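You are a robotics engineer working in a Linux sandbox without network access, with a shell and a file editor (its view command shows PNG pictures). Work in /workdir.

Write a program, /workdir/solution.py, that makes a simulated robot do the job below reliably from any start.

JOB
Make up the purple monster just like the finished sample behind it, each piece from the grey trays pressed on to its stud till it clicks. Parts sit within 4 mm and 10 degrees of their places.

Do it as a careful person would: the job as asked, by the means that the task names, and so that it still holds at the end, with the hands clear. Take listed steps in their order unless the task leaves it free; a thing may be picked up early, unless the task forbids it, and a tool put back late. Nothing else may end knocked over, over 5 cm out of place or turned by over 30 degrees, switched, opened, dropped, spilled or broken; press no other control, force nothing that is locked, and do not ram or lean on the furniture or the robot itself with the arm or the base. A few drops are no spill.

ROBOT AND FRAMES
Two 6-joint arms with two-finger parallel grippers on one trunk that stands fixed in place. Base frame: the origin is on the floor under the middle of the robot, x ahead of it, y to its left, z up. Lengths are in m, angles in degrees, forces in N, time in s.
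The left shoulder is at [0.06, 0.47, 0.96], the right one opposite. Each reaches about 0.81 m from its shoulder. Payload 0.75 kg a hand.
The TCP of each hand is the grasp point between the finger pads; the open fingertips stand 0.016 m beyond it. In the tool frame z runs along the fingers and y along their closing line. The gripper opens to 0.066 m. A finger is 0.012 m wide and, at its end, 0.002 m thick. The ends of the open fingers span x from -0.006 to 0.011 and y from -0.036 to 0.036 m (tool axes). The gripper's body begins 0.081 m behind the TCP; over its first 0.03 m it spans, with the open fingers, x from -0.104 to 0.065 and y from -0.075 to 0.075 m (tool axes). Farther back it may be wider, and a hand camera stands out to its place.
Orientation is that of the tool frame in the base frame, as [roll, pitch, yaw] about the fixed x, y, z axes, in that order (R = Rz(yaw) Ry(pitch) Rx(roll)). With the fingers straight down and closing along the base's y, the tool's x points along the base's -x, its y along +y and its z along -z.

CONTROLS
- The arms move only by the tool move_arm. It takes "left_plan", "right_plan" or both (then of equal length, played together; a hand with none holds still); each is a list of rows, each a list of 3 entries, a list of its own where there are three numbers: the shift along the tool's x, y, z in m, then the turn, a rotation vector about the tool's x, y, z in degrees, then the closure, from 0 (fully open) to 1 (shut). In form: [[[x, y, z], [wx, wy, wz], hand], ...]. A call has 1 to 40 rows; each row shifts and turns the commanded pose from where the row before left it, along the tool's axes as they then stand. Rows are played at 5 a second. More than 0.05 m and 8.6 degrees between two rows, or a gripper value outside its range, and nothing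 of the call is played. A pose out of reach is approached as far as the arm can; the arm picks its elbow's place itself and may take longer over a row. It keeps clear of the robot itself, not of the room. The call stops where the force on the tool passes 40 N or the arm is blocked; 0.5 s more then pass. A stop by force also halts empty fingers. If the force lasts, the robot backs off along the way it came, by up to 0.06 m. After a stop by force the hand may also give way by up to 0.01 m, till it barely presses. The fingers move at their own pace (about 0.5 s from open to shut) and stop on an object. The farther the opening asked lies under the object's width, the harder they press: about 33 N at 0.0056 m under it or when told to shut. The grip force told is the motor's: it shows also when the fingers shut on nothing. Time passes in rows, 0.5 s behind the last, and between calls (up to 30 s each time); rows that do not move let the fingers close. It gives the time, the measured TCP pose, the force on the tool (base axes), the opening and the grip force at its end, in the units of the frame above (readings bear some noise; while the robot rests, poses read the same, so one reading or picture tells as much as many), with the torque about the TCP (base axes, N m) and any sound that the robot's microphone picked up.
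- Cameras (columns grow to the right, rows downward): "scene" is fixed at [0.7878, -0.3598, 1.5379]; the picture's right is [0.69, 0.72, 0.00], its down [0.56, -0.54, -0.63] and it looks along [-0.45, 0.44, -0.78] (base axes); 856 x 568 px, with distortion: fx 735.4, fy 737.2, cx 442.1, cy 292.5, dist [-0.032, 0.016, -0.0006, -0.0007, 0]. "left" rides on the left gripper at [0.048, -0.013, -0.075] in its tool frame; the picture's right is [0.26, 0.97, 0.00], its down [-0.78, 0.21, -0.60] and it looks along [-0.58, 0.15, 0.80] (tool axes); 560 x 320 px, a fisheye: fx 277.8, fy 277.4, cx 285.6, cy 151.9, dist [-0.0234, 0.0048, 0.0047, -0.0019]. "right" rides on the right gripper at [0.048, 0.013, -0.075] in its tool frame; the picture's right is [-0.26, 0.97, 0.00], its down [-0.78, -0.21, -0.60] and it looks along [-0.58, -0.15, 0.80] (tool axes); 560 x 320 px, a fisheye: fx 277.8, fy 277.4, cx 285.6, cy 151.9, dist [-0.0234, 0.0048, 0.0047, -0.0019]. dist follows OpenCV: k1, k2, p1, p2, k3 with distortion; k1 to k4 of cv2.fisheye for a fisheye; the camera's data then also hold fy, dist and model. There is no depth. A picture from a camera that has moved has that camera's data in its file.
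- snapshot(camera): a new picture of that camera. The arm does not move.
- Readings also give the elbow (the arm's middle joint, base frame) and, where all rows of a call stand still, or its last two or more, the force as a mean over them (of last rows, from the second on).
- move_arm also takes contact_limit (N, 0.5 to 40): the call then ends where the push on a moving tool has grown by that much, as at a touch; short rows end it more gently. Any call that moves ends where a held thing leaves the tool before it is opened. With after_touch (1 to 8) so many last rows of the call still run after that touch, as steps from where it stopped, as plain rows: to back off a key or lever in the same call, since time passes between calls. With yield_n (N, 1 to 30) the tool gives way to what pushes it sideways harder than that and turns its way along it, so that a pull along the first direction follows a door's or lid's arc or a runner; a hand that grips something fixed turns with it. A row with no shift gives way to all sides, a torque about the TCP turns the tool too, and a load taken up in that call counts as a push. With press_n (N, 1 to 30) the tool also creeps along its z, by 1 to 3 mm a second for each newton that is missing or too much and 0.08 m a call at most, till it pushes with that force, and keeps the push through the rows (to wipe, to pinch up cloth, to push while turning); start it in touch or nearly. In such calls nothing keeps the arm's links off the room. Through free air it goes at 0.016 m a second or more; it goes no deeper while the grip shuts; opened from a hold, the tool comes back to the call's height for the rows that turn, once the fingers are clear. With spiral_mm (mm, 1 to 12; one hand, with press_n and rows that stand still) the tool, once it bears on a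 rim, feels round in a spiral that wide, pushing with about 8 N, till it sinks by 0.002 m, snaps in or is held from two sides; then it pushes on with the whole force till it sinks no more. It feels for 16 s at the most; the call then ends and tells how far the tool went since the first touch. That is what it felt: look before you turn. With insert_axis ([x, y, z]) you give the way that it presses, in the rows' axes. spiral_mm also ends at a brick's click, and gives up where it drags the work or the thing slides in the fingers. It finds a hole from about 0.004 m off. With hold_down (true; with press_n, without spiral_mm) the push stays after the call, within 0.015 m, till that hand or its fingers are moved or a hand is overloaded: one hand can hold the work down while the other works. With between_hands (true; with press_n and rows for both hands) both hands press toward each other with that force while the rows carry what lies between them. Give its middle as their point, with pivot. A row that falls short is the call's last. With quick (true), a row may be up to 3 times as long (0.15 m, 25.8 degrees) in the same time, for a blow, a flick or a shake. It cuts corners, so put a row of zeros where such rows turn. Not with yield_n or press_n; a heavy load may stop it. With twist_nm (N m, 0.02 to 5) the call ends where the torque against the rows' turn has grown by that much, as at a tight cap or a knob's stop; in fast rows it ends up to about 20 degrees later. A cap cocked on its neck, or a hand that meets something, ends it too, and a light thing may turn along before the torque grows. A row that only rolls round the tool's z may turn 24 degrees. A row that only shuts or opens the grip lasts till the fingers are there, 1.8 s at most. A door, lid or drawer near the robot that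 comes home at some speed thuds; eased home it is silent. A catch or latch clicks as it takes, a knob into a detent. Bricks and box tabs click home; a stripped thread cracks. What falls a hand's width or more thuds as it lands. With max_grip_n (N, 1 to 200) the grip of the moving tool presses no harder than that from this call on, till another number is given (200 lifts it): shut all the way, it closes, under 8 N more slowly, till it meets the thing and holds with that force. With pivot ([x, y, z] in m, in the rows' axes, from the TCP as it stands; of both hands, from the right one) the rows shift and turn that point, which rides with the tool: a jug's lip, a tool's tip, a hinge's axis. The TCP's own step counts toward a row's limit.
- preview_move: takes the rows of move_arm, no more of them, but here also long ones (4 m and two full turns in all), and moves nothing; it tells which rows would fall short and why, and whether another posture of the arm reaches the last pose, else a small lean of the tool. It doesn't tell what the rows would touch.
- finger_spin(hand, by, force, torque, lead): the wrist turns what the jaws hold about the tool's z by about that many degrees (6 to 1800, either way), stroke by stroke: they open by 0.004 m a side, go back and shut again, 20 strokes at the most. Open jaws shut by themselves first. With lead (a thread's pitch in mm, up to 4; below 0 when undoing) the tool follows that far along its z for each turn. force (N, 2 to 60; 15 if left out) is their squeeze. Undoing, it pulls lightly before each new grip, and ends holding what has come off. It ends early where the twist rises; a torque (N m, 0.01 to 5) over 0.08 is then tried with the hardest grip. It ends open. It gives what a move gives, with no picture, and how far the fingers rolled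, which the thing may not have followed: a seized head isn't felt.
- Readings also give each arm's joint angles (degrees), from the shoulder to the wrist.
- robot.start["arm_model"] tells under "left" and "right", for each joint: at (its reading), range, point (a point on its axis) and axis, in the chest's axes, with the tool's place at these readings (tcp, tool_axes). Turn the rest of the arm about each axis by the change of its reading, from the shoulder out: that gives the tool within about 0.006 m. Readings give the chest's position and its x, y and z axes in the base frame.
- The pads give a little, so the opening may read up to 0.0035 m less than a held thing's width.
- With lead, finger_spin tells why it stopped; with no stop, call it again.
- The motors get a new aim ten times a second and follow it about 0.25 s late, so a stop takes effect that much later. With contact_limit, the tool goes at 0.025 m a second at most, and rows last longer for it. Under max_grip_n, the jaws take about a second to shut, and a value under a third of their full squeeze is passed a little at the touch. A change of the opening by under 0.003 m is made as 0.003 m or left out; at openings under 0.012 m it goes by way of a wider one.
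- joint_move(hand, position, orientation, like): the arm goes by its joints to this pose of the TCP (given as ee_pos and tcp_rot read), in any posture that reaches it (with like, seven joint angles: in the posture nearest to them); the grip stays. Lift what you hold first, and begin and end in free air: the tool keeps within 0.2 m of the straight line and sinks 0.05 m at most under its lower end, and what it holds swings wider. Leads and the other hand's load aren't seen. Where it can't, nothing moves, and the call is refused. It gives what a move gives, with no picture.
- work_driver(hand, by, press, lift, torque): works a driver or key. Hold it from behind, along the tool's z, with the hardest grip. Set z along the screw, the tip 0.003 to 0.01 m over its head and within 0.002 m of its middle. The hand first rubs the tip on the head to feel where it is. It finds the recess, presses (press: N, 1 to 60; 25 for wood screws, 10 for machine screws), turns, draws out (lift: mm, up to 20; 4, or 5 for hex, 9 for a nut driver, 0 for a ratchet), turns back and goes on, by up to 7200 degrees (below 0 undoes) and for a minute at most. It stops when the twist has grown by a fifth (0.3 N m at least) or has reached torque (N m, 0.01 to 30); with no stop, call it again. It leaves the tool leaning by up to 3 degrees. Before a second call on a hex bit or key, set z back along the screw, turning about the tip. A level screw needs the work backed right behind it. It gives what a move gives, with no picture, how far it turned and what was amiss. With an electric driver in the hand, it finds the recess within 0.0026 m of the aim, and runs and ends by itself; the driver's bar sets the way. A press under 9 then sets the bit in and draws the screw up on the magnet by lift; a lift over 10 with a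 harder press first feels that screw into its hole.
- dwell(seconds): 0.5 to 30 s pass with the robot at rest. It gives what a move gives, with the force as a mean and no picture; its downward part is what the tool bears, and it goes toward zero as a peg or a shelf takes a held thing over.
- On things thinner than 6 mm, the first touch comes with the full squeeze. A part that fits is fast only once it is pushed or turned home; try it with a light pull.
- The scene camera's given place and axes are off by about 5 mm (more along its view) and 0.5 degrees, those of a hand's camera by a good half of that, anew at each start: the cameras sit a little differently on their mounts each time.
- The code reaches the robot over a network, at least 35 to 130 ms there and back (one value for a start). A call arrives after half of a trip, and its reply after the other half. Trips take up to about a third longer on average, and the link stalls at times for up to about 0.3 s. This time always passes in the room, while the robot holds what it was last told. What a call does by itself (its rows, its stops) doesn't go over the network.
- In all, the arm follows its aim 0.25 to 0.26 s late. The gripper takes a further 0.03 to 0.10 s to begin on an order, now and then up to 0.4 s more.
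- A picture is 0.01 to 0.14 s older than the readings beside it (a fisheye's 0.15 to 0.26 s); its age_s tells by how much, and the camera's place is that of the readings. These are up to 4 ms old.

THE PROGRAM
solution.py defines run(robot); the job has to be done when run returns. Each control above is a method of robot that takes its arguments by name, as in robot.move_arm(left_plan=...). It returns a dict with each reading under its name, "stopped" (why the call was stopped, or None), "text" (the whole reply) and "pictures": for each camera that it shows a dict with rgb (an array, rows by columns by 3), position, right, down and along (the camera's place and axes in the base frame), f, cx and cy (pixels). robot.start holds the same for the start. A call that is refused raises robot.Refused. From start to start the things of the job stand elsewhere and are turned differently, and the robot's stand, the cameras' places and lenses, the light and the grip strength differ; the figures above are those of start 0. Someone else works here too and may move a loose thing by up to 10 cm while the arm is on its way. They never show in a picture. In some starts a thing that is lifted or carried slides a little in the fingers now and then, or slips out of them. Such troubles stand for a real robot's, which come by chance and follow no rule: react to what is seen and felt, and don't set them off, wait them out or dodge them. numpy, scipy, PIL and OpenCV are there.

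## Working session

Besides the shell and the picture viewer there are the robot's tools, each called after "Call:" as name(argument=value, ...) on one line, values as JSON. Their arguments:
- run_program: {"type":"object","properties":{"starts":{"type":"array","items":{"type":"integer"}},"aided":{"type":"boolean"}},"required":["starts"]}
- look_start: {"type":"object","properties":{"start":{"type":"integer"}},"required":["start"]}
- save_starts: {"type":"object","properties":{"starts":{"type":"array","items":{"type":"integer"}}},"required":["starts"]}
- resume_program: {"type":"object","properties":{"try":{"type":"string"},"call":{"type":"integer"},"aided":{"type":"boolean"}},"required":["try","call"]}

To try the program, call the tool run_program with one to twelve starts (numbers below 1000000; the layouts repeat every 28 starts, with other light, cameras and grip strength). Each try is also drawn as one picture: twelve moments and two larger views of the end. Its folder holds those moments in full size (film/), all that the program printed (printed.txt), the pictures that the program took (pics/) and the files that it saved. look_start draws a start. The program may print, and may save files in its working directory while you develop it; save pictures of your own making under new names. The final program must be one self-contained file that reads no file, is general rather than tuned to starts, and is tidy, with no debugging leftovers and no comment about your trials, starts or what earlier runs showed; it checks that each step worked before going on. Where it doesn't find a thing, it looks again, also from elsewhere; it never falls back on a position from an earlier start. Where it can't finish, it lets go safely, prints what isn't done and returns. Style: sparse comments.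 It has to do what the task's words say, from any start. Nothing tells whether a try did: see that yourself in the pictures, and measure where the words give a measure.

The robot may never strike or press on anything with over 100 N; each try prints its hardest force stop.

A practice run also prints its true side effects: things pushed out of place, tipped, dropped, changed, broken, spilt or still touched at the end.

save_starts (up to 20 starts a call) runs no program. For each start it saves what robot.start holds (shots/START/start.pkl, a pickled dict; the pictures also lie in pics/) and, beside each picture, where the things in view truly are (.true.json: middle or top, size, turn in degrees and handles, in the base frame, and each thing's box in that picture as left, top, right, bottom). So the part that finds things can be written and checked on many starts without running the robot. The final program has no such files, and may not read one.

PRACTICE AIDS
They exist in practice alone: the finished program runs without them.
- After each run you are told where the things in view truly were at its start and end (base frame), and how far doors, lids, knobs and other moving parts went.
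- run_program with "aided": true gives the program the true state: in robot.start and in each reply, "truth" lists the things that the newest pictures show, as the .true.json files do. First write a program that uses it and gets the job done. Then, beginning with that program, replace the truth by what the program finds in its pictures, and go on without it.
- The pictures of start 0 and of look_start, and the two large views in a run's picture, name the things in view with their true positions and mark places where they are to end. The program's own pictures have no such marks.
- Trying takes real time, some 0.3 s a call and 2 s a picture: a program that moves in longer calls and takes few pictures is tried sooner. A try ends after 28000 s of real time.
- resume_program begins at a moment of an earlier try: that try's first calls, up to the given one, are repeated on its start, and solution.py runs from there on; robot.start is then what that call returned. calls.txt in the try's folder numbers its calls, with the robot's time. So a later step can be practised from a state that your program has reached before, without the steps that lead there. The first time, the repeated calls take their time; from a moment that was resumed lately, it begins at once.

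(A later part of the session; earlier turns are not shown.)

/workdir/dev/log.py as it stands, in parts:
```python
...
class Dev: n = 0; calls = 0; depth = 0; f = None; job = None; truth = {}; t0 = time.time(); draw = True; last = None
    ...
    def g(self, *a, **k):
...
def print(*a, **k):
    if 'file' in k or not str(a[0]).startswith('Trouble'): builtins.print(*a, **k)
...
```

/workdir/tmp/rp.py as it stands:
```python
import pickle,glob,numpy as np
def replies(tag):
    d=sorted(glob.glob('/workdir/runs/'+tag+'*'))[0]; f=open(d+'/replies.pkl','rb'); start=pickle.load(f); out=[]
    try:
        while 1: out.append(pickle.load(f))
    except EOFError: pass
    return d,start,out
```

```bash
cd /workdir/tmp; cat > t6.py <<'E'
import sys,numpy as np
from rp import replies
np.set_printoptions(precision=1,suppress=True,linewidth=200)
d,s,R=replies(sys.argv[1]); off=int(sys.argv[2]); a,b=int(sys.argv[3]),int(sys.argv[4]); r0=None
for c in range(a,b+1):
    n,k,r=R[c-1-off]
    if n!='move_arm': continue
    r0=r0 or r; g=lambda x:(np.array(r[x])-r0[x])*1000
    body=[t['centre']+[t['yaw']] for t in r.get('truth',[]) if t['name']=='monster body']
    print(c,list(k)[0][0],'L',g('left_ee_pos'),np.array(r['left_contact_force']),'R',g('right_ee_pos'),np.array(r['right_contact_force']),np.array(r['right_joint angles'])-r0['right_joint angles'],body,r.get('heard',''))
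E
python t6.py 025_start5 348 408 432
```

```text
408 r L [0. 0. 0.] [ 1.8 -0.5 -0.8] R [0. 0. 0.] [-3.2 -3.7 25.6] [0. 0. 0. 0. 0. 0. 0.] [[0.443, 0.134, 0.771, 75.0]] 
409 l L [ -0.8  -4.2 -45.9] [-0.8  1.   1.1] R [0. 0. 0.] [-2.6 -4.  23.9] [ 0.   0.   0.   0.  -0.1  0.1  0. ] [[0.443, 0.134, 0.771, 75.0]] 
411 l L [ -5.4  -7.7 -51.6] [-4.1  2.8  1.3] R [0.1 0.1 0. ] [-2.5 -2.2 25.6] [ 0.   0.1  0.  -0.1 -0.1  0.1 -0.1] [[0.443, 0.134, 0.771, 75.0]] 
412 l L [ -2.8  -7.5 -52.1] [-1.   0.9  2. ] R [0.1 0.2 0. ] [-1.7 -3.5 25.7] [ 0.   0.1  0.  -0.1 -0.1  0.1 -0.1] [[0.443, 0.134, 0.771, 75.0]] 
413 l L [ -2.1  -7.6 -49.2] [-4.   2.2  0.8] R [0.2 0.2 0. ] [-2.8 -2.5 25.5] [ 0.   0.1  0.  -0.1 -0.2  0.1 -0.1] [[0.443, 0.134, 0.771, 75.0]] 
414 l L [ -1.6 -10.7 -49.5] [-3.7  3.6  1.3] R [0.2 0.3 0. ] [-1.3 -2.1 25.8] [ 0.   0.1  0.  -0.2 -0.2  0.1 -0.1] [[0.443, 0.134, 0.771, 75.0]] 
416 l L [ -1.8 -12.6 -49.1] [-1.8  2.6  3.1] R [0.3 0.3 0. ] [-0.5 -2.3 25. ] [ 0.   0.1  0.  -0.2 -0.2  0.1 -0.1] [[0.443, 0.134, 0.771, 75.0]] 
417 l L [ -2.5 -15.8 -49.1] [-3.6  5.8  3.8] R [0.3 0.3 0. ] [-1.4 -1.6 23.8] [ 0.   0.1  0.  -0.2 -0.2  0.2 -0.1] [[0.443, 0.134, 0.771, 75.0]] 
418 l L [ -2.4 -16.6 -49.1] [-4.9  7.8  3.1] R [0.3 0.3 0. ] [-0.8 -2.7 24.7] [ 0.   0.1  0.  -0.2 -0.2  0.2 -0.1] [[0.443, 0.133, 0.771, 74.0]] 
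419 l L [ -2.3 -17.1 -49.1] [-5.1 10.8  2.8] R [0.4 0.4 0. ] [-1.9 -2.8 23.9] [ 0.   0.1  0.  -0.2 -0.2  0.2 -0.1] [[0.442, 0.133, 0.771, 74.0]] 
420 l L [ -1.5 -18.  -49.1] [-1.3 10.1  2.5] R [0.4 0.4 0. ] [-0.7 -1.  25.3] [ 0.   0.1  0.  -0.2 -0.2  0.2 -0.1] [[0.442, 0.132, 0.771, 74.0]] 
421 r L [ -1.5 -18.4 -49. ] [-1.3  8.7  1.1] R [0.  1.4 0.1] [-0.2 -2.2 23.1] [ 0.2  0.1  0.  -0.3 -0.4 -0.2 -0.2] [[0.442, 0.131, 0.771, 74.0]] 
422 l L [ -1.1 -19.8 -49.2] [ 0.3 10.2  1.6] R [0.  1.6 0.1] [-1.2 -1.8 23.9] [ 0.2  0.2  0.  -0.3 -0.2 -0.2 -0.2] [[0.442, 0.13, 0.771, 73.0]] 
423 r L [ -1.3 -20.2 -49.2] [1.8 7.6 1.4] R [-1.4  2.4  0.2] [-0.5 -3.5 22.5] [ 0.3  0.2  0.  -0.3 -0.5 -0.2  0.5] [[0.442, 0.129, 0.771, 73.0]] 
424 l L [ -1.  -21.2 -48.8] [3.7 9.9 0.1] R [-1.4  2.6  0.3] [-0.9 -1.2 23. ] [ 0.3  0.2  0.  -0.4 -0.5 -0.2  0.5] [[0.442, 0.128, 0.771, 73.0]] 
425 r L [ -1.1 -21.9 -48.9] [3.2 9.  0.4] R [-2.5  3.4  0.1] [-1.9 -3.5 21.6] [ 0.4  0.3  0.  -0.4  0.3  0.  -1. ] [[0.441, 0.127, 0.771, 72.0]] 
426 l L [ -1.5 -22.6 -49.2] [ 4.1 11.1 -0.7] R [-2.4  3.6  0.1] [-2.2 -2.3 26.3] [ 0.4  0.3  0.  -0.4  0.5  0.  -1.1] [[0.441, 0.126, 0.771, 72.0]] 
427 r L [ -1.8 -23.4 -49.1] [4.5 9.7 0.5] R [-4.7  5.3  0.4] [-2.7 -4.2 22.3] [ 0.7  0.4  0.  -0.7 -1.1 -0.1  0.9] [[0.441, 0.126, 0.771, 72.0]] 
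428 l L [-11.  -38.  -48.4] [-0.4  9.2 -3.2] R [-4.6  5.5  0.5] [-3.4 -3.7 21.7] [ 0.7  0.4  0.  -0.8 -1.1 -0.1  0.8] [[0.432, 0.112, 0.771, 73.0]] snap
429 l L [-10.9 -38.6 -48.8] [-2.5  1.5 -5.5] R [-4.6  5.5  0.5] [-3.5 -3.1 20.5] [ 0.7  0.4  0.  -0.8 -1.1 -0.1  0.8] [[0.432, 0.112, 0.771, 73.0]] 
430 l L [-10.5 -38.2 -48.6] [-2.3  1.5 -1.4] R [-4.6  5.5  0.3] [-2.  -3.3 21. ] [ 0.7  0.4  0.  -0.9 -1.2 -0.1  0.8] [[0.432, 0.112, 0.771, 73.0]] 
431 l L [-10.1 -39.   -2. ] [ 1.8 -1.  -2.8] R [-4.6  5.6  0.3] [-1.4 -3.3 21.6] [ 0.7  0.4  0.  -0.9 -1.2  0.   0.8] [[0.432, 0.112, 0.771, 73.0]] 
432 r L [ -9.9 -39.2  -1.5] [ 2.1 -1.5 -2.2] R [-1.8  3.7  0.8] [2.3 4.  0.2] [ 0.5  0.3  0.  -0.8 -1.7 -0.1  0.8] [[0.432, 0.112, 0.771, 73.0]] 
```

```bash
cd /workdir; ls; wc -l src/*.py; cat src/i_job.py
```

```text
build.py
dev
old
pics
runs
shots
solution.py
src
start0
tmp
   282 src/a_geometry.py
   140 src/b_vision.py
   110 src/c_belief.py
   243 src/d_arm.py
   218 src/e_things.py
   235 src/f_sight.py
   141 src/g_world.py
   352 src/h_plan.py
   396 src/i_job.py
  2117 total


# ---------------------------------------------------------------- the job

# Each push aims the socket this far from home (mm) and leans on it with this force (N).
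PUSHES = (3, 0), (1, 3), (0, 6), (0, 9), (0, 12), (0, 15), (0, 18), (0, 22), (0, 26), (0, 30), (0, 35)
# Where the socket is aimed in turn, along the line of sight and across it (mm).
AIMS = (0, 0), (0, 0), (1.8, 0), (-1.8, 0), (0, 1.8), (0, -1.8)
HOLD_FORCE = 22
TIME_ALLOWED = 9000


class Job(Planner):
    def __init__(self, robot):
        super().__init__(robot)
        self.held_down = None

    def travel(self, arm, goal, opening=None):
        if not arm.in_step:
            arm.jump(arm.q)
        opening = None if arm.load else opening
        path = self.way_to(arm, goal, max(arm.width, opening or 0))
        arm.follow(path, opening)
        if np.abs(arm.q - path[-1]).max() > 2.5 * DEG:
            arm.jump(path[-1])

    def park(self, arm):
        if not arm.parked:
            x = self.field.centre[0] - 0.07 if self.field else 0.26
            self.travel(arm, pose(DOWN, [x, 0.58 if arm is self.left else -0.45, 0.94 if self.field else 1.02]))
            arm.parked = True

    def view(self, point, distance, askew=None, arms=None, incline=0):
        """Looks at a point from a distance, with the handiest camera; gives the arm and its picture, if any."""
        for arm in arms or sorted(self.arms, key=lambda arm: (bool(arm.load), norm(point - arm.shoulder))):
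            ahead = -np.degrees(heading(point - arm.shoulder))
            T = self.viewpoint(arm, point, distance, ahead if askew is None else askew, incline)
            if T is not None:
                self.park(arm.other)
                self.travel(arm, T, FULL_WIDTH)
                return arm, self.look(arm)
        return None, None

    def scan(self, things, centre, reach, distance, offsets):
        """Looks around a point till these things are found, or the views are used up."""
        for offset in offsets:
            if any(thing.lost for thing in things):
                point = np.r_[centre[:2] + offset, TABLE_Z + 0.01]
                arm, view = self.view(point, distance)
                for thing in things:
                    if view and thing.lost:
                        self.spot(arm, view, thing, point, reach)

    def survey(self):
        """Finds the body, the sample and the trays, and learns how the arms and their cameras truly stand."""
        left, body = self.left, self.body
        self.park(self.right)
        for x, y in product((0.28, 0.2), (0.22, 0.1, 0.34, -0.02, 0.46)):
            T = pose(DOWN, [x, y, 1.1])
            if (body.lost or self.sample.lost) and left.solve(T) is not None:
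                self.travel(left, T, FULL_WIDTH)
                view = self.look(left)
                if not body.lost or self.spot(left, view, body, np.array([x + 0.17, y, TABLE_Z]), 0.3):
                    if self.sample.lost and self.spot(left, view, self.sample, body.middle + 0.16 * EX, 0.17):
                        self.read_sample(left, view)
        if body.lost or self.sample.lost:
            raise Trouble('the body or the sample was not found')
        views = {left: ((0.28, -45), (0.22, 0), (0.28, 45)), self.right: ((0.3, 0), (0.21, 15))}
        loose = sorted(self.pieces, key=lambda piece: piece.kind == 'big eye')
        for arm, tray, side in zip(self.arms, self.trays, (1, -1)):
            for distance, askew in views[arm]:
                self.view(body.middle, distance, askew, [arm])
            for offset in (0.32, 0.22, 0.42, 0.52):
                if tray.lost:
                    self.scan([tray], body.middle + [-0.04, side * offset, 0], 0.2, 0.42, [(0, 0)])
            if tray.lost:
                raise Trouble('a tray was not found')
            self.scan(loose, tray.middle, 0.15, 0.34, [(0, 0)])
        for tray in self.trays[::-1]:
            self.scan(loose, tray.middle, 0.17, 0.3, [(0, 0.06), (0, -0.06)])
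        self.fence()

    def find(self, thing):
        """Looks for a missing thing where it last was, then around there, then all over the table."""
        around = [(0, 0)] + [0.11 * level(a)[:2] for a in np.arange(6) * 60 * DEG]
        distance = 0.24 if isinstance(thing, Piece) else 0.36
        if thing.known:
            self.scan([thing], thing.middle, 0.15, distance, around)
        everywhere = [(x, y) for x in (0, 0.13, -0.08) for y in np.arange(-0.48, 0.5, 0.16)]
        self.scan([thing], self.field.centre, 0.17, distance + 0.06, everywhere)
        if thing.lost and isinstance(thing, Piece) and not thing.strayed:
            thing.strayed = True
            thing.tumble()
            self.find(thing)
        if thing.lost:
            thing.known = thing is self.body
            raise Trouble(f'the {thing.name} was not found')

    def study(self, piece):
        """Views a round piece from several sides, till one of its postures stands out."""
        axes, scores = np.array(piece.postures)[:, :, 2], []
        for askew in (0, 110, -110, 55, -55):
            before = piece.middle
            arm, view = self.view(before, 0.15, askew, incline=20)
            if piece.lost or view is None:
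                raise Trouble(f'the {piece.name} was lost from sight')
            scores = scores * bool(norm(piece.middle - before) < 0.015) + [self.sight(arm, view).compare(piece)]
            total = np.sum(scores, 0)
            best = total.argmax()
            if len(scores) > 1 and total[best] - total[axes @ axes[best] < 0.8].max() > 2 * piece.width / MM:
                break
        piece.found_at(piece.turned_to(piece.postures[best]))
        self.settle(arm, view, [piece])
        piece.studied = True

    def take_hold(self, arm, thing, grasp, opening, widths):
        """Comes down on a thing, looking as it goes, and shuts the fingers; grasp() gives the hand's pose."""
        self.park(arm.other)
        self.travel(arm, backed(grasp(), 0.055 if isinstance(thing, Piece) else 0.035), opening)
        self.look(arm, thing)
        arm.move(backed(grasp(), 0.022))
        self.look(arm, thing)
        G = grasp()
        arm.move(backed(G, 0.006), step=0.01)
        if arm.arrive(G, G[:3, 3] - backed(G, 1)[:3, 3], tolerance=1.2 * MM, tries=3) < 4 * MM:
            arm.play([], 0, still=3)
            if widths[0] < arm.width < widths[1]:
                thing.hang_on(arm)
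                arm.load, arm.clicked, thing.false_places = thing, False, []
                return
            arm.play([], opening, still=3)
        thing.doubt(10, 5)
        thing.tumble()
        raise Trouble(f'the fingers missed the {thing.name}')

    def let_go(self, arm):
        """Eases off, opens a little and draws back."""
        thing = arm.load
        arm.play([arm.q + arm.lead(arm.q, 0)], still=1)
        thing.hang_on(None)
        arm.load = None
        if thing is self.body:
            W = thing.world
            thing.put(pose(turn(EZ * heading(W[:3, 0])), [*W[:2, 3], TABLE_Z]), spread(6 * EZ, 3 * (EX + EY)))
        elif arm.clicked:
            self.body.take_on(thing)
        else:
            thing.loosen(spread(2, 1))
        arm.play([], arm.width + 10 * MM, still=3)
        arm.wobble.loosen(spread(0.3, 0.7))
        arm.move(backed(arm.world, 0.045), step=0.012)

    def pick(self, arm, piece, grasp):
        widths = piece.width - 4.5 * MM, piece.width + 1.5 * MM
        self.take_hold(arm, piece, lambda: piece.grasp(piece.world, *grasp), piece.width + 13 * MM, widths)
        piece.studied = False
        piece.loosen(spread(np.array([3, 1, 3]), np.array([0.4, 2, 0.4])))
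        centred = [piece.grip_point] * 2 if grasp[2] else [np.zeros(3), 2 * piece.anchor]
        piece.tie(np.array(centred), [EY, EY], 0, 0.15 * MM, arm)
        arm.move(backed(arm.world, 0.04), step=0.012)
        self.look(arm)

    def set_down(self, arm, piece):
        T = self.stopover(arm, piece, partial(self.placing, arm, piece, piece.T))[1]
        if T is None:
            raise Trouble(f'there is no place for the {piece.name}')
        rest = T @ piece.T
        self.park(arm.other)
        self.travel(arm, backed(T, 0.035))
        self.look(arm)
        R = aligned(T[:3, :3], piece.T[:3, 2], rest[:3, 2])
        T = pose(R, rest[:3, 3] - R @ piece.T[:3, 3])
        arm.move(shifted(T, 0.006 * EZ), step=0.01)
        arm.arrive(shifted(T, -1 * MM * EZ), -EZ, tolerance=3 * MM, tries=2)
        self.let_go(arm)
        self.look(arm)

    def present(self, piece):
        """Slides and turns the body, by a pin of its face, till the piece's side lies handy."""
        side = [p for p in self.pieces if p is not piece and not p.fixed and p.stud[:3, 2] @ piece.stud[:3, 2] > 0.9]
        for _ in range(5):
            goal = self.station([piece] + side)
            if goal is None:
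                return
            path = self.track(goal)
            held, count = self.handle(path)
            self.take_hold(self.left, self.body, lambda: self.body.world @ held, 0.02, (3 * MM, 8 * MM))
            held = inverse(self.body.T)
            self.left.move(*[shifted(W @ held, 1 * MM * EZ) for W in path[:count]], step=0.015)
            self.let_go(self.left)
            self.look(self.left)
            if self.body.lost:
                self.find(self.body)
        raise Trouble('the body does not come to lie right')

    def hold_down(self, piece, left_poses):
        """Presses the body on the table with the right hand's shut fingertips."""
        arm, body = self.right, self.body
        T = self.holding(piece, body.world, left_poses)[1]
        if T is None:
            raise Trouble('the right hand cannot hold the body')
        held = inverse(body.world) @ T
        self.travel(arm, backed(T, 0.04), 0.016)
        self.look(arm, body)
        arm.move(shifted(body.world @ held, 0.012 * EZ), step=0.01, opening=0)
        arm.arrive(shifted(body.world @ held, 0.004 * EZ), -EZ, TIP_CORNER, tolerance=1.5 * MM, tries=2)
        self.held_down = arm.aim
        touch, give = arm.aim + arm.rates(arm.q, -EZ) * 0.005, arm.give(-EZ, TIP_CORNER)
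        arm.creep([touch + give * force for force in np.linspace(0, HOLD_FORCE, 9)])
        body.doubt(1, 1)
        if apply(arm.world, TIP_CORNER)[2] < TABLE_Z + BODY_TOP - 0.015:
            raise Trouble('the right hand missed the body')

    def release(self):
        arm, aim, self.held_down = self.right, self.held_down, None
        if aim is not None:
            arm.play(np.linspace(arm.aim, aim, 5)[1:], still=1)
            arm.move(backed(arm.world, 0.04))
            self.body.doubt(1, 1)

    def push(self, arm, piece):
        """Pushes harder step by step; tells whether the piece clicked home."""
        axis = (self.body.world @ piece.stud)[:3, 2]
        start, hold, away = arm.aim, self.right.aim, self.misfit(piece)[2]
        rate, give = arm.rates(arm.q, -axis), arm.give(-axis, piece.T[:3, 3])
        for gap, force in PUSHES:
            if self.held_down is not None and force > 12:
                # The table alone bears only so much; the holding hand pushes back.
                self.right.creep([hold + self.right.give(axis, TIP_CORNER) * 0.6 * (force - 9)])
            aim = start + rate * (away - gap * MM) + give * force
            arm.creep([(arm.aim + aim) / 2, aim])
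            self.check_load(arm)
            if arm.clicked:
                return True
            left = self.misfit(piece)[2]
            if (force >= 6 and left > 5.2 * MM) or left < -6 * MM or arm.force > 30:
                break
        if self.held_down is not None:
            self.right.creep([hold])
        arm.creep(np.linspace(arm.aim, start - rate * 4 * MM, 5)[1:])
        return arm.clicked

    def press_on(self, arm, piece):
        def goal(gap, aim=(0, 0)):
            S = body.world @ piece.stud
            R = aligned(body.world[:3, :3] @ hand, piece.T[:3, 2], S[:3, 2])
            across = unit(np.cross(S[:3, 2], S[:3, 3] - arm.camera.world[:3, 3]))
            offset = (aim[0] * np.cross(across, S[:3, 2]) + aim[1] * across) * MM + gap * S[:3, 2]
            return pose(R, S[:3, 3] + offset - R @ piece.T[:3, 3])

        body = self.body
        T = self.placing(arm, piece, piece.T)[1]
        if T is None:
            raise Trouble(f'the {piece.name} sits badly in the hand')
        hand, axis = body.world[:3, :3].T @ T[:3, :3], (body.world @ piece.stud)[:3, 2]
        self.travel(arm, before_stud(T, axis))
        self.look(arm, body)
        if not piece.on_top:
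            self.hold_down(piece, (goal(0), arm.world))
        arm.move(shifted(goal(0.014), 0.004 * EZ), step=0.012)
        for aim in AIMS:
            self.look(arm, body)
            for _ in range(3):
                arm.arrive(goal(0.009, aim), -axis, piece.T[:3, 3])
                self.look(arm, body)
                off = apply(arm.world, piece.T[:3, 3]) - apply(goal(0.009, aim), piece.T[:3, 3])
                if norm(np.cross(off, axis)) < 0.9 * MM:
                    break
            clicked = self.push(arm, piece)
            body.doubt(1.5, 1.5)
            if clicked:
                return self.confirm(arm, piece)
            piece.doubt(2, 1)
        piece.tumble()
        raise Trouble(f'the {piece.name} does not go on')

    def confirm(self, arm, piece):
        self.let_go(arm)
        self.release()
        self.look(arm)

    def recover(self):
        """Brings both hands into free air, whatever they were doing."""
        for arm in self.arms:
            with suppress(Trouble):
                arm.play([], still=2)
                self.check_load(arm)
            with suppress(Trouble):
                if arm.load is self.body or (arm.load and arm.clicked):
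                    self.let_go(arm)
                elif arm.load and not self.body.missing and norm(self.misfit(arm.load)) < 0.012:
                    arm.move(shifted(arm.world, 0.012 * (self.body.world @ arm.load.stud)[:3, 2]), step=0.004)
        with suppress(Trouble):
            self.release()
        for arm in self.arms:
            with suppress(Trouble):
                if arm.world[2, 3] < TABLE_Z + 0.09:
                    arm.move(backed(arm.world, 0.04), step=0.012)

    def get_ready(self):
        """Finds the big things that have been moved and empties the hands."""
        for thing in self.trays + [self.body]:
            if thing.lost and thing.known:
                self.find(thing)
        for arm in self.arms:
            if arm.load:
                self.set_down(arm, arm.load)

    def advance(self, piece, look_again):
        """Takes a piece one stage on: on to its stud, or to where the other hand can reach it."""
        self.get_ready()
        if look_again and not piece.lost:
            self.view(piece.middle, 0.2)
        if piece.lost:
            self.find(piece)
        self.backdrop = self.backdrop[norm(self.backdrop[:, :3] - piece.middle) > self.backdrop[:, 3] + 0.04]
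        if piece.ambiguous:
            self.study(piece)
        if not piece.on_top:
            self.present(piece)
        if piece.ambiguous:
            self.study(piece)
        arm, grasp, direct = self.route(piece)
        self.pick(arm, piece, grasp)
        if direct:
            self.press_on(arm, piece)
        else:
            self.set_down(arm, piece)

    def attempt(self, step, *arguments):
        """Runs a step and tells whether it went through; after trouble both hands are in free air."""
        try:
            step(*arguments)
        except Exception as trouble:
            print(f'Trouble: {trouble}.')
            self.recover()
            return False
        return True

    def inspect(self):
        """Looks the monster over; a piece that shows to be off its stud has to be found and put on again."""
        unseen = [piece for piece in self.pieces if piece.fixed]
        for piece in unseen:
            piece.false_places = []
        for k, askew in enumerate((0, 50, -50, 0, 30, -30)):
            self.get_ready()
            if unseen:
                self.view(unseen[k % len(unseen)].middle if k else self.body.middle, 0.17 if k else 0.2, askew)
                unseen = [piece for piece in unseen if piece not in self.seen]
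        for piece in unseen:
            if len(piece.false_places) > 1:
                piece.drop()

    def sides(self):
        """One arm's side, the horns, the other side and the legs, so that the body turns one way."""
        def rank(piece):
            x, y, _ = piece.stud[:3, 2].round()
            return {(first, 0): 0, (0, 1): 1, (-first, 0): 2, (0, -1): 3}[x, y], piece.kind == 'ear'

        first = 1 if self.body.world[1, 0] > 0 else -1
        return sorted((piece for piece in self.pieces if not piece.on_top), key=rank)

    def put_on(self, pieces):
        for _ in range(3):
            for piece in pieces:
                troubles = 0
                for _ in range(8):
                    if piece.fixed or troubles >= (4 if piece.known else 1) or self.left.time > TIME_ALLOWED:
                        break
                    troubles += not self.attempt(self.advance, piece, troubles > 0)
            if self.attempt(self.inspect) and all(piece.fixed for piece in pieces):
                return

    def work(self):
        if any(self.attempt(self.survey) for _ in range(3)):
            self.put_on(self.sides())
            self.put_on([piece for piece in self.pieces if piece.on_top])

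    def finish(self):
        """Puts down whatever is still held and takes both hands away."""
        self.recover()
        for arm in self.arms:
            for _ in range(2):
                if arm.load:
                    self.attempt(self.set_down, arm, arm.load)
            any(self.attempt(self.park, arm) for _ in range(2))


def run(robot):
    job = Job(robot)
    try:
        job.work()
    finally:
        job.finish()
    left_over = [piece.name for piece in job.pieces if not piece.fixed]
    print('Not done: ' + ', '.join(left_over) if left_over else 'All pieces are on.')
```

```bash
cd /workdir; cat src/d_arm.py src/e_things.py
```

```text
# ---------------------------------------------------------------- arms

JOINTS = [0, 1, 3, 4, 5, 6]
FULL_WIDTH = 0.066
STIFFNESS = np.array([2.3, 4.5, 4.5, 1.2, 2, 1.2]) / DEG
USABLE = np.array([(-150, 150), (-95, 66), (21, 165), (-125, 125), (6, 120), (-168, 168)]).T * DEG


class Trouble(Exception):
    """A step did not work; the job returns to a safe state and tries again."""


class Chain:
    """An arm's nominal kinematics."""

    def __init__(self, start, side):
        model = start['arm_model'][side]
        chest = np.array([0, 0, start['chest position'][2]])
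        self.zero = np.radians(model['at'])[JOINTS]
        self.points = np.array(model['point'])[JOINTS] + chest
        self.axes = unit(np.array(model['axis'])[JOINTS])
        self.tool = pose(Rotation.from_matrix(np.array(model['tool_axes']).T).as_matrix(), model['tcp'] + chest)

    def forward(self, q):
        """The tool's pose, and each joint's axis and a point on it."""
        R, p, axes, points = np.eye(3), np.zeros(3), [], []
        for axis, point, angle in zip(self.axes, self.points, q - self.zero):
            axes.append(R @ axis)
            points.append(R @ point + p)
            R = R @ turn(axis * angle)
            p = points[-1] - R @ point
        return pose(R, p) @ self.tool, np.array(axes), np.array(points)

    def jacobian(self, q):
        T, axes, points = self.forward(q)
        return T, np.r_[axes.T, np.cross(axes, T[:3, 3] - points).T]

    def solve(self, goal):
        """The joint angles for a pose, with the elbow up and the wrist bent forward; None if it is out of reach."""
        a, p, G = self.axes, self.points, goal @ inverse(self.tool)
        upper, fore, wrist = p[2] - p[1], p[4] - p[2], apply(G, p[4])
        bend = (norm(wrist - p[1]) ** 2 - upper @ upper - fore @ fore) / (2 * norm(upper) * norm(fore))
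        if abs(bend) >= 1:
            return None
        waist = swing(a[0], p[4] - p[0], wrist - p[0])
        elbow = np.arccos(bend) - swing(a[2], upper, fore)
        shoulder = swing(a[1], upper + turn(a[2] * elbow) @ fore, (wrist - p[1]) @ turn(a[0] * waist))
        R = (turn(a[0] * waist) @ turn(a[1] * shoulder) @ turn(a[2] * elbow)).T @ G[:3, :3]
        pitch = np.arccos(np.clip(a[3] @ R @ a[5], -1, 1)) - swing(a[4], a[3], a[5])
        forearm = swing(a[3], turn(a[4] * pitch) @ a[5], R @ a[5])
        roll = swing(a[5], a[4], R @ a[4] @ turn(a[3] * forearm) @ turn(a[4] * pitch))
        return wrap(self.zero + [waist, shoulder, elbow, forearm, pitch, roll])

    def read(self, T, rough):
        """The joint angles that best agree with a pose and with rough angles."""
        weight = np.r_[[600] * 3, [1e4] * 3, [600] * 6]
        F, J = self.jacobian(rough)
        error = np.r_[turn_of(T[:3, :3] @ F[:3, :3].T), T[:3, 3] - F[:3, 3], np.zeros(6)]
        return rough + np.linalg.lstsq(np.r_[J, np.eye(6)] * weight[:, None], error * weight, rcond=None)[0]

    def weight(self, q):
        """The torque of gravity on each joint."""
        T, axes, points = self.forward(q)
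        centres = np.array([(points[1] + points[2]) / 2, (points[2] + points[4]) / 2, apply(T, [-0.01, 0, -0.12])])
        borne = np.array([[0.8], [0.75], [0.8]]) * (np.arange(6) < [[2], [3], [6]])
        moment = borne.T @ centres - borne.sum(0)[:, None] * points
        return 9.81 * (axes[:, 1] * moment[:, 0] - axes[:, 0] * moment[:, 1])


def hand_parts(width):
    return [(solid, EY * side * width / 2) for side in (-1, 1) for solid in FINGERS[side]]


class Arm:
    """An arm as a frame of the belief, at its true TCP, with the means to move it."""

    def __init__(self, robot, belief, side):
        self.robot, self.belief, self.side = robot, belief, side
        self.chain = Chain(robot.start, side)
        self.shoulder = self.chain.points[1]
        self.base = Frame(belief, pose(p=self.shoulder), spread(0.6, 5))
        self.bend = Numbers(belief, np.r_[np.zeros(6), .0, .05, .07, .3, 1, 0, np.zeros(6)] * DEG,
                            np.r_[1.5, 1.5, 1.5, 3.5, 3, 3, 0, .1, .15, .7, 1, 1, 0, 0, .1, .3, .3, .3] * DEG)
        self.wobble = Frame(belief, pose(), spread(0.12, 0.4))
        self.q = np.radians(robot.start[side + '_joint angles'])[JOINTS]
        self.clicked = False
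        self.take(robot.start)
        self.aim, self.command = self.q, self.chain.forward(self.q)[0]
        mount = inverse(self.command) @ told_pose(robot.start['pictures'][side])
        self.camera = Frame(belief, mount, spread(0.3, 2.5), self)
        self.in_step = self.parked = False
        self.other = self.load = None
        self.grip = 0.0
        self.drag = np.zeros((2, 6))
        self.way = np.ones(6, int)

    def take(self, reply):
        self.time = reply['time_s']
        R = Rotation.from_euler('xyz', reply[self.side + '_tcp_rot'], degrees=True).as_matrix()
        rough = np.radians(reply[self.side + '_joint angles'])[JOINTS]
        q = self.chain.read(pose(R, reply[self.side + '_ee_pos']), rough)
        share = np.exp(-np.abs(q - self.q).sum() / (60 * DEG))
        self.wobble.T = between(pose(), self.wobble.T, share)
        self.wobble.loosen(spread(0.12, 0.4) * np.sqrt(1 - share ** 2), share)
        self.q = q
        self.width, self.force = reply[self.side + '_grip_width'], norm(reply[self.side + '_contact_force'])
        self.clicked |= 'snap' in str(reply.get('heard', ''))

    def bending(self, q):
        load = self.chain.weight(q)
        return np.hstack([np.eye(6), np.diag(load), np.diag(np.tanh(load / 0.1))])

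    def posture(self, q):
        """The tool's true pose at these readings, and spheres along the arm's two long links."""
        T, _, points = self.chain.forward(q + self.bending(q) @ self.bend.values)
        B = self.base.T @ pose(p=-self.shoulder)
        links = np.r_[np.linspace(points[1], points[2], 7), np.linspace(points[2], points[4], 8)]
        return B @ T @ self.wobble.T, spheres(apply(B, links), 0.05)

    @property
    def world(self):
        return self.posture(self.q)[0]

    def linear(self):
        G = self.bending(self.q)
        T, axes, points = self.chain.forward(self.q + G @ self.bend.values)
        B = self.base.T @ pose(p=-self.shoulder)
        T = B @ T @ self.wobble.T
        J = np.zeros((6, len(self.belief.P)))
        J[:, self.base.index] = adjoint(self.base.T)
        J[:, self.bend.index] = adjoint(B) @ np.r_[axes.T, np.cross(points, axes).T] @ G
        J[:, self.wobble.index] = adjoint(T)
        return T, J

    def solve(self, T, slack=0.0):
        """The readings at which the tool truly has the pose T, or None if the arm can't hold it well."""
        q = bent = self.chain.solve(shifted(inverse(self.base.T) @ T @ inverse(self.wobble.T), self.shoulder))
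        if bent is not None:
            for _ in range(3):
                q = bent - self.bending(q) @ self.bend.values
            if np.all((q > USABLE[0] - slack) & (q < USABLE[1] + slack)):
                return q
        return None

    def reach(self, T):
        q = self.solve(T, 5 * DEG)
        if q is None:
            raise Trouble(f'the {self.side} arm does not reach')
        return q

    def balls(self, q, width):
        T, links = self.posture(q)
        parts = hand_parts(width) + [(solid, np.zeros(3)) for solid in HOUSING]
        return np.concatenate([links] + [moved(T @ pose(p=offset), solid.balls) for solid, offset in parts])

    def lead(self, q, way):
        """How far ahead of q the motors must be aimed for each joint to get there moving this way (-1 to 1)."""
        droop = -self.chain.weight(q) * np.array([0, .19, .17, .2, .2, .2]) * DEG
        return droop + self.drag.mean(0) + way * (self.friction(q) + (self.drag[1] - self.drag[0]) / 2)

    def friction(self, q):
        return (np.r_[.18, [.15] * 5] + np.array([0, .1, .08, 0, 0, 0]) * np.abs(self.chain.weight(q))) * DEG

    def play(self, aims, opening=None, still=0):
        """Sends the motors through these joint angles."""
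        if opening is not None:
            self.grip = float(np.clip(1 - opening / FULL_WIDTH, 0, 1))
        rows = []
        for q in aims:
            for T in stepped(self.command, self.chain.forward(q)[0], 0.04, 8 * DEG):
                step = inverse(self.command) @ T
                shift, spin = step[:3, 3].round(4), np.degrees(turn_of(step)).round(1)
                rows.append([shift.tolist(), spin.tolist(), self.grip])
                self.command = self.command @ pose(turn(spin * DEG), shift)
            self.aim, self.parked = q, False
        rows += [[[0, 0, 0], [0, 0, 0], self.grip]] * still
        for k in range(0, len(rows), 40):
            reply = self.robot.move_arm(**{self.side + '_plan': rows[k:k + 40]})
            self.take(reply)
            self.other.take(reply)
            fault = reply['stopped'] or ('out of reach' in reply['text'] and 'out of reach')
            if fault:
                for arm in (self, self.other) if reply['stopped'] else (self,):
                    arm.aim, arm.command, arm.in_step = arm.q, arm.chain.forward(arm.q)[0], False
                raise Trouble(f'the {self.side} arm stopped: {fault}')

    def jump(self, q):
        """Goes a short way by the joints, in free air; the robot's aim is exactly known afterwards."""
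        aim = q + self.lead(q, 0)
        T = self.chain.forward(aim)[0]
        with suppress(self.robot.Refused):
            self.take(self.robot.joint_move(hand=self.side, position=T[:3, 3].tolist(),
                                            orientation=Rotation.from_matrix(T[:3, :3]).as_euler('xyz', True).tolist(),
                                            like=np.insert(np.degrees(aim), 2, 0).tolist()))
            self.aim, self.command, self.in_step = aim, T, True

    def follow(self, path, opening=None):
        """Moves through these readings."""
        steps = np.diff([self.q] + list(path), axis=0)
        ways = np.clip(steps / (0.1 * DEG), -1, 1)
        aims = [q + self.lead(q, way) for q, way in zip(path, ways)]
        self.play(aims + [path[-1] + self.lead(path[-1], 0.6 * ways[-1])], opening, still=2)

    def move(self, *goals, step=0.02, opening=None):
        """Moves along straight lines through true poses."""
        legs = zip((self.world,) + goals, goals)
        self.follow([self.reach(T) for A, B in legs for T in stepped(A, B, step, 6 * DEG)], opening)

    def rates(self, q, direction):
        """The joints' turn for each metre that the tool shifts along a direction."""
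        J = self.chain.jacobian(q)[1] * np.r_[[0.2] * 3, [1] * 3][:, None]
        return np.linalg.solve(J.T @ J + 1e-4 * np.eye(6), J[3:].T @ direction)

    def give(self, force, point):
        """How far the joints give way to a force at a point of the tool."""
        _, axes, points = self.chain.forward(self.q)
        return np.cross(axes, apply(self.world, point) - points) @ force / STIFFNESS

    def creep(self, aims):
        """Plays joint angles and then rocks the hand a little, which makes the robot take up small changes of aim."""
        rocked = aims[-1] - np.r_[np.zeros(5), self.way[5] * DEG]
        self.play(list(aims) + [rocked, aims[-1]] * 2)

    def arrive(self, T, direction, point=np.zeros(3), tolerance=0.6 * MM, tries=4):
        """Comes to T along a direction, every joint's play taken up; returns how far the point is off."""
        q = self.reach(T)
        self.way = np.where(self.rates(q, direction) < 0, -1, 1)
        for _ in range(tries):
            aim = q + self.lead(q, self.way)
            run_up = self.way * (2.4 * self.friction(q) + 0.25 * DEG)
            self.creep([aim - share * run_up for share in (1, 1, 0.66, 0.33, 0)])
            error = apply(self.world, point) - apply(T, point)
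            if norm(error) < 8 * MM:
                self.drag[(self.way + 1) // 2, range(6)] += 0.6 * np.clip(q - self.q, -0.5 * DEG, 0.5 * DEG)
                self.drag = np.clip(self.drag, -0.8 * DEG, 0.8 * DEG)
            if norm(np.cross(error, direction)) < tolerance and abs(error @ direction) < 1.2 * MM:
                break
        return norm(error)

    def look(self):
        return View(self.robot.snapshot(camera=self.side)['pictures'][self.side])


# ---------------------------------------------------------------- things

def piece_spheres(kind):
    z, r = np.array(PROFILES[kind]).T * MM
    along = np.linspace(min(r.max(), z[-1] / 2), max(z[-1] - 0.8 * r.max(), z[-1] / 2), int(z[-1] / 0.009))
    return spheres(np.outer(along, EZ), np.minimum(np.interp(along, z, r) + 1 * MM, r.max()))


def body_spheres(radius):
    pins = [apply(stud_pose(name), EZ * 4 * MM) for name in DESIGN]
    grid = corners(np.linspace(-38, 38, 5), np.linspace(-52, 52, 6), [21])
    return np.r_[spheres(grid, radius * MM), spheres(pins, 4 * MM)]


def headings(count, span=2 * np.pi):
    return [turn(EZ * a) for a in np.arange(count) * span / count]


def pinch(point, floor, direction, tilt):
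    """The hand's pose with a point between its fingers, which reach down to a floor at most."""
    R = lean(direction, tilt)
    G = pose(R, point - R @ [3.3 * MM, 0, 0])
    return G @ pose(p=-EZ * max((floor - apply(G, FINGERTIP)[:, 2].min()) / np.cos(tilt), 5 * MM))


class Thing(Frame):
    """Something on the table: solids to see it by, and spheres to keep clear of."""
    cell, enough, mark_weight = 3 * MM, 0.6, 0.35

    def __init__(self, belief, name, solids, balls, anchor):
        super().__init__(belief, pose(), np.zeros(6))
        self.name, self.solids, self.balls, self.anchor = name, solids, balls, np.array(anchor, float)
        self.pattern = solids
        self.tokens = solids[:1] + [solid for solid in solids if solid.colours == ('black',)]
        self.known, self.lost = False, True
        self.false_places = []

    @property
    def missing(self):
        return self.lost or (isinstance(self.parent, Thing) and self.parent.lost)

    @property
    def middle(self):
        return apply(self.world, self.anchor)

    def sight_range(self, lens):
        """How far off the thing is still seen well from a lens."""
        return 0.55

    def refuted_by(self, shares):
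        return max(shares) < 0.25

    def height(self, R):
        """How high the anchor is over the ground when the thing is turned by R."""
        return self.anchor[2]

    def tumble(self):
        """Allows for the thing lying in any way that it can."""

    def doubt(self, degrees, mm):
        """Allows for the thing having slid."""
        self.loosen(spread(degrees * EZ, mm * (EX + EY)))

    def found_at(self, T):
        self.put(T, spread(10 * EZ, 30 * (EX + EY)))
        self.known, self.lost = True, False


class Body(Thing):
    mark_weight, enough = 0.7, 0.75

    def __init__(self, belief):
        studs = {name: stud_solids(name) for name in DESIGN}
        super().__init__(belief, 'body', sum(studs.values(), [CUSHION]), body_spheres(22), EZ * 44 * MM)
        self.core = body_spheres(15)
        self.spots = {name: solids[0] for name, solids in studs.items() if solids[0].facing[2]}
        self.pattern = [CUSHION, *self.spots.values()]
        self.postures = headings(60)

    def refuted_by(self, shares):
        return min(shares) < 0.25 and max(shares) < 0.7

    def take_on(self, piece):
        """The piece is on its stud now; on the face it shows in the stud's place."""
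        piece.put(piece.stud, spread(1, 0.5), self)
        piece.lost = False
        if piece.on_top:
            self.spots[piece.place] = turned(PROFILES[piece.kind], ['not purple'], piece.stud, facing=EZ)
            self.pattern = [CUSHION, *self.spots.values()]


class Tray(Thing):
    cell, enough = 5 * MM, 0.45
    HALF = np.array([0.13, 0.09])

    def __init__(self, belief):
        rim = np.r_[corners(np.linspace(-126, 126, 32), (-86, 86), [6]),
                    corners((-126, 126), np.linspace(-80, 80, 21), [6])]
        super().__init__(belief, 'tray', [tray_solid()], spheres(rim, 4.5 * MM), EZ * 8 * MM)
        self.postures = headings(45, np.pi)

    def sight_range(self, lens):
        return 0.55 if lens[2] > TABLE_Z + 0.2 else 0

    def beyond(self, X):
        """How far points lie outside the tray's outline, seen from above."""
        over = np.abs(apply(inverse(self.world), X)[..., :2]) - self.HALF
        return norm(np.maximum(over, 0)) + np.minimum(over.max(-1), 0)


class Sample(Thing):
    """The finished monster on its stand; x points away from its face."""
    MONSTER = pose(turn(-EZ * 90 * DEG) @ turn(EX * 70.8 * DEG), [0.020, 0, 0.1625])
    enough = 0.3

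    def __init__(self, belief):
        either = {'arm': ('purple', 'red', 'yellow'), 'leg': ('teal', 'red', 'yellow'), 'button': ('blue', 'orange')}
        solids, legs, balls = [], [], [moved(self.MONSTER, body_spheres(22))]
        for name, (kind, colours, _, _) in DESIGN.items():
            T = self.MONSTER @ stud_pose(name)
            solids.append(piece_solid(kind, either.get(kind, colours), T))
            legs += limb_halves(kind, either[kind], T) if kind == 'leg' else []
            balls.append(moved(T, piece_spheres(kind)))
        balls = np.concatenate(balls) + [0, 0, 0, 8 * MM]
        stand = np.r_[corners(np.linspace(-42, 42, 6), np.linspace(-58, 58, 8), [10]),
                      corners([25], [0], range(30, 150, 20))]
        trunk = Solid(apply(self.MONSTER, CUSHION.points), ['purple'], apply(self.MONSTER, cushion(24, 9)), noise=2.0)
        super().__init__(belief, 'sample', [trunk] + solids, np.r_[balls, spheres(stand, 16 * MM)],
                         (legs[0].centre + legs[2].centre) / 2)
        self.pattern = legs
        self.postures = [turn(EZ * a * DEG) for a in range(-45, 46, 15)]

    def sight_range(self, lens):
        return 0.75


class Piece(Thing):
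    """A loose piece; its origin is the mouth of its socket and z its axis."""
    cell = 1.5 * MM
    GRIPS = {'leg': 22, 'arm': 22, 'horn': 12, 'ear': 12, 'big eye': 11.5, 'small eye': 10.5, 'nose': 8.5, 'button': 8}

    def __init__(self, belief, name):
        self.kind, self.colours, _, axis = DESIGN[name]
        z, r = np.array(PROFILES[self.kind]).T * MM
        super().__init__(belief, name, [piece_solid(self.kind, self.colours)] + piece_marks(self.kind),
                         piece_spheres(self.kind), EZ * z[-1] / 2)
        if self.kind in CUFFS:
            self.pattern = limb_halves(self.kind, self.colours) + self.solids[1:]
        self.skin = revolve(PROFILES[self.kind], 32)
        self.on_top, self.width = bool(axis[2]), 2 * r.max()
        self.grip_point = EZ * self.GRIPS[self.kind] * MM
        self.place = name
        self.postures = [np.eye(3)] if self.on_top else self.tilted(90, 24)
        self.tumbled = self.studied = self.strayed = False

    @property
    def fixed(self):
        return isinstance(self.parent, Body)

    @property
    def stud(self):
        return stud_pose(self.place)

    @property
    def ambiguous(self):
        """Whether it may be lying otherwise than single pictures suggest."""
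        return not self.studied and (self.kind == 'ear' or self.tumbled and self.kind not in CUFFS)

    @staticmethod
    def tilted(degrees, count):
        return [R @ turn(EY * degrees * DEG) for R in headings(count)]

    def tumble(self):
        self.tumbled, self.studied = True, False
        self.postures = [R for tilt in RESTING_TILTS[self.kind] for R in self.tilted(tilt, 24 if tilt % 180 else 1)]

    def drop(self):
        self.hang_on(None)
        self.T = shifted(self.T, EZ * (TRAY_Z + self.width / 2 - self.middle[2]))
        self.tumble()
        self.lost = True

    def sight_range(self, lens):
        return min(0.45, 0.15 + 0.9 * (lens[2] - TABLE_Z))

    def height(self, R):
        return ((self.anchor - self.skin) @ R[2]).max()

    def resting(self, R, ground):
        """The piece's pose when it lies on a point of the ground, turned by R."""
        return pose(R, ground + EZ * self.height(R) - R @ self.anchor)

    def doubt(self, degrees, mm):
        if isinstance(self.parent, Arm):
            self.loosen(spread(2 * degrees * EY, mm * (0.6 * EX + EZ)))
        elif not self.fixed:
            super().doubt(degrees, mm)

    def found_at(self, T):
        tilt = 5 if self.tumbled else 0.7 if self.on_top else 1.5
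        self.put(T, spread(np.array([tilt, tilt, 12]), np.array([15, 15, 3 if self.tumbled else 0.6])))
        self.known, self.lost, self.studied = True, False, False

    def turned_to(self, R):
        return pose(R, self.middle - R @ self.anchor)

    def grasp(self, T, direction, tilt, skew=0.0, lift=0.0):
        """The hand's pose on the piece at T; unless skewed or lifted, it reaches to the ground, across the axis."""
        if abs(T[2, 2]) < 0.97:
            direction += wrap(2 * (heading(T[:3, 2]) - direction)) / 2 + skew
        return pinch(apply(T, self.grip_point), apply(T, self.skin)[:, 2].min() + 2.5 * MM + lift, direction, tilt)

    def makeshifts(self):
        """Skews and lifts of the hand for a piece that is hemmed in."""
        skews = (30, -30, 60, -60) if self.anchor[2] < 0.015 and self.kind != 'button' else (15, -15)
        return [(0, 4.5 * MM)] + [(skew * DEG, 0) for skew in skews]
```

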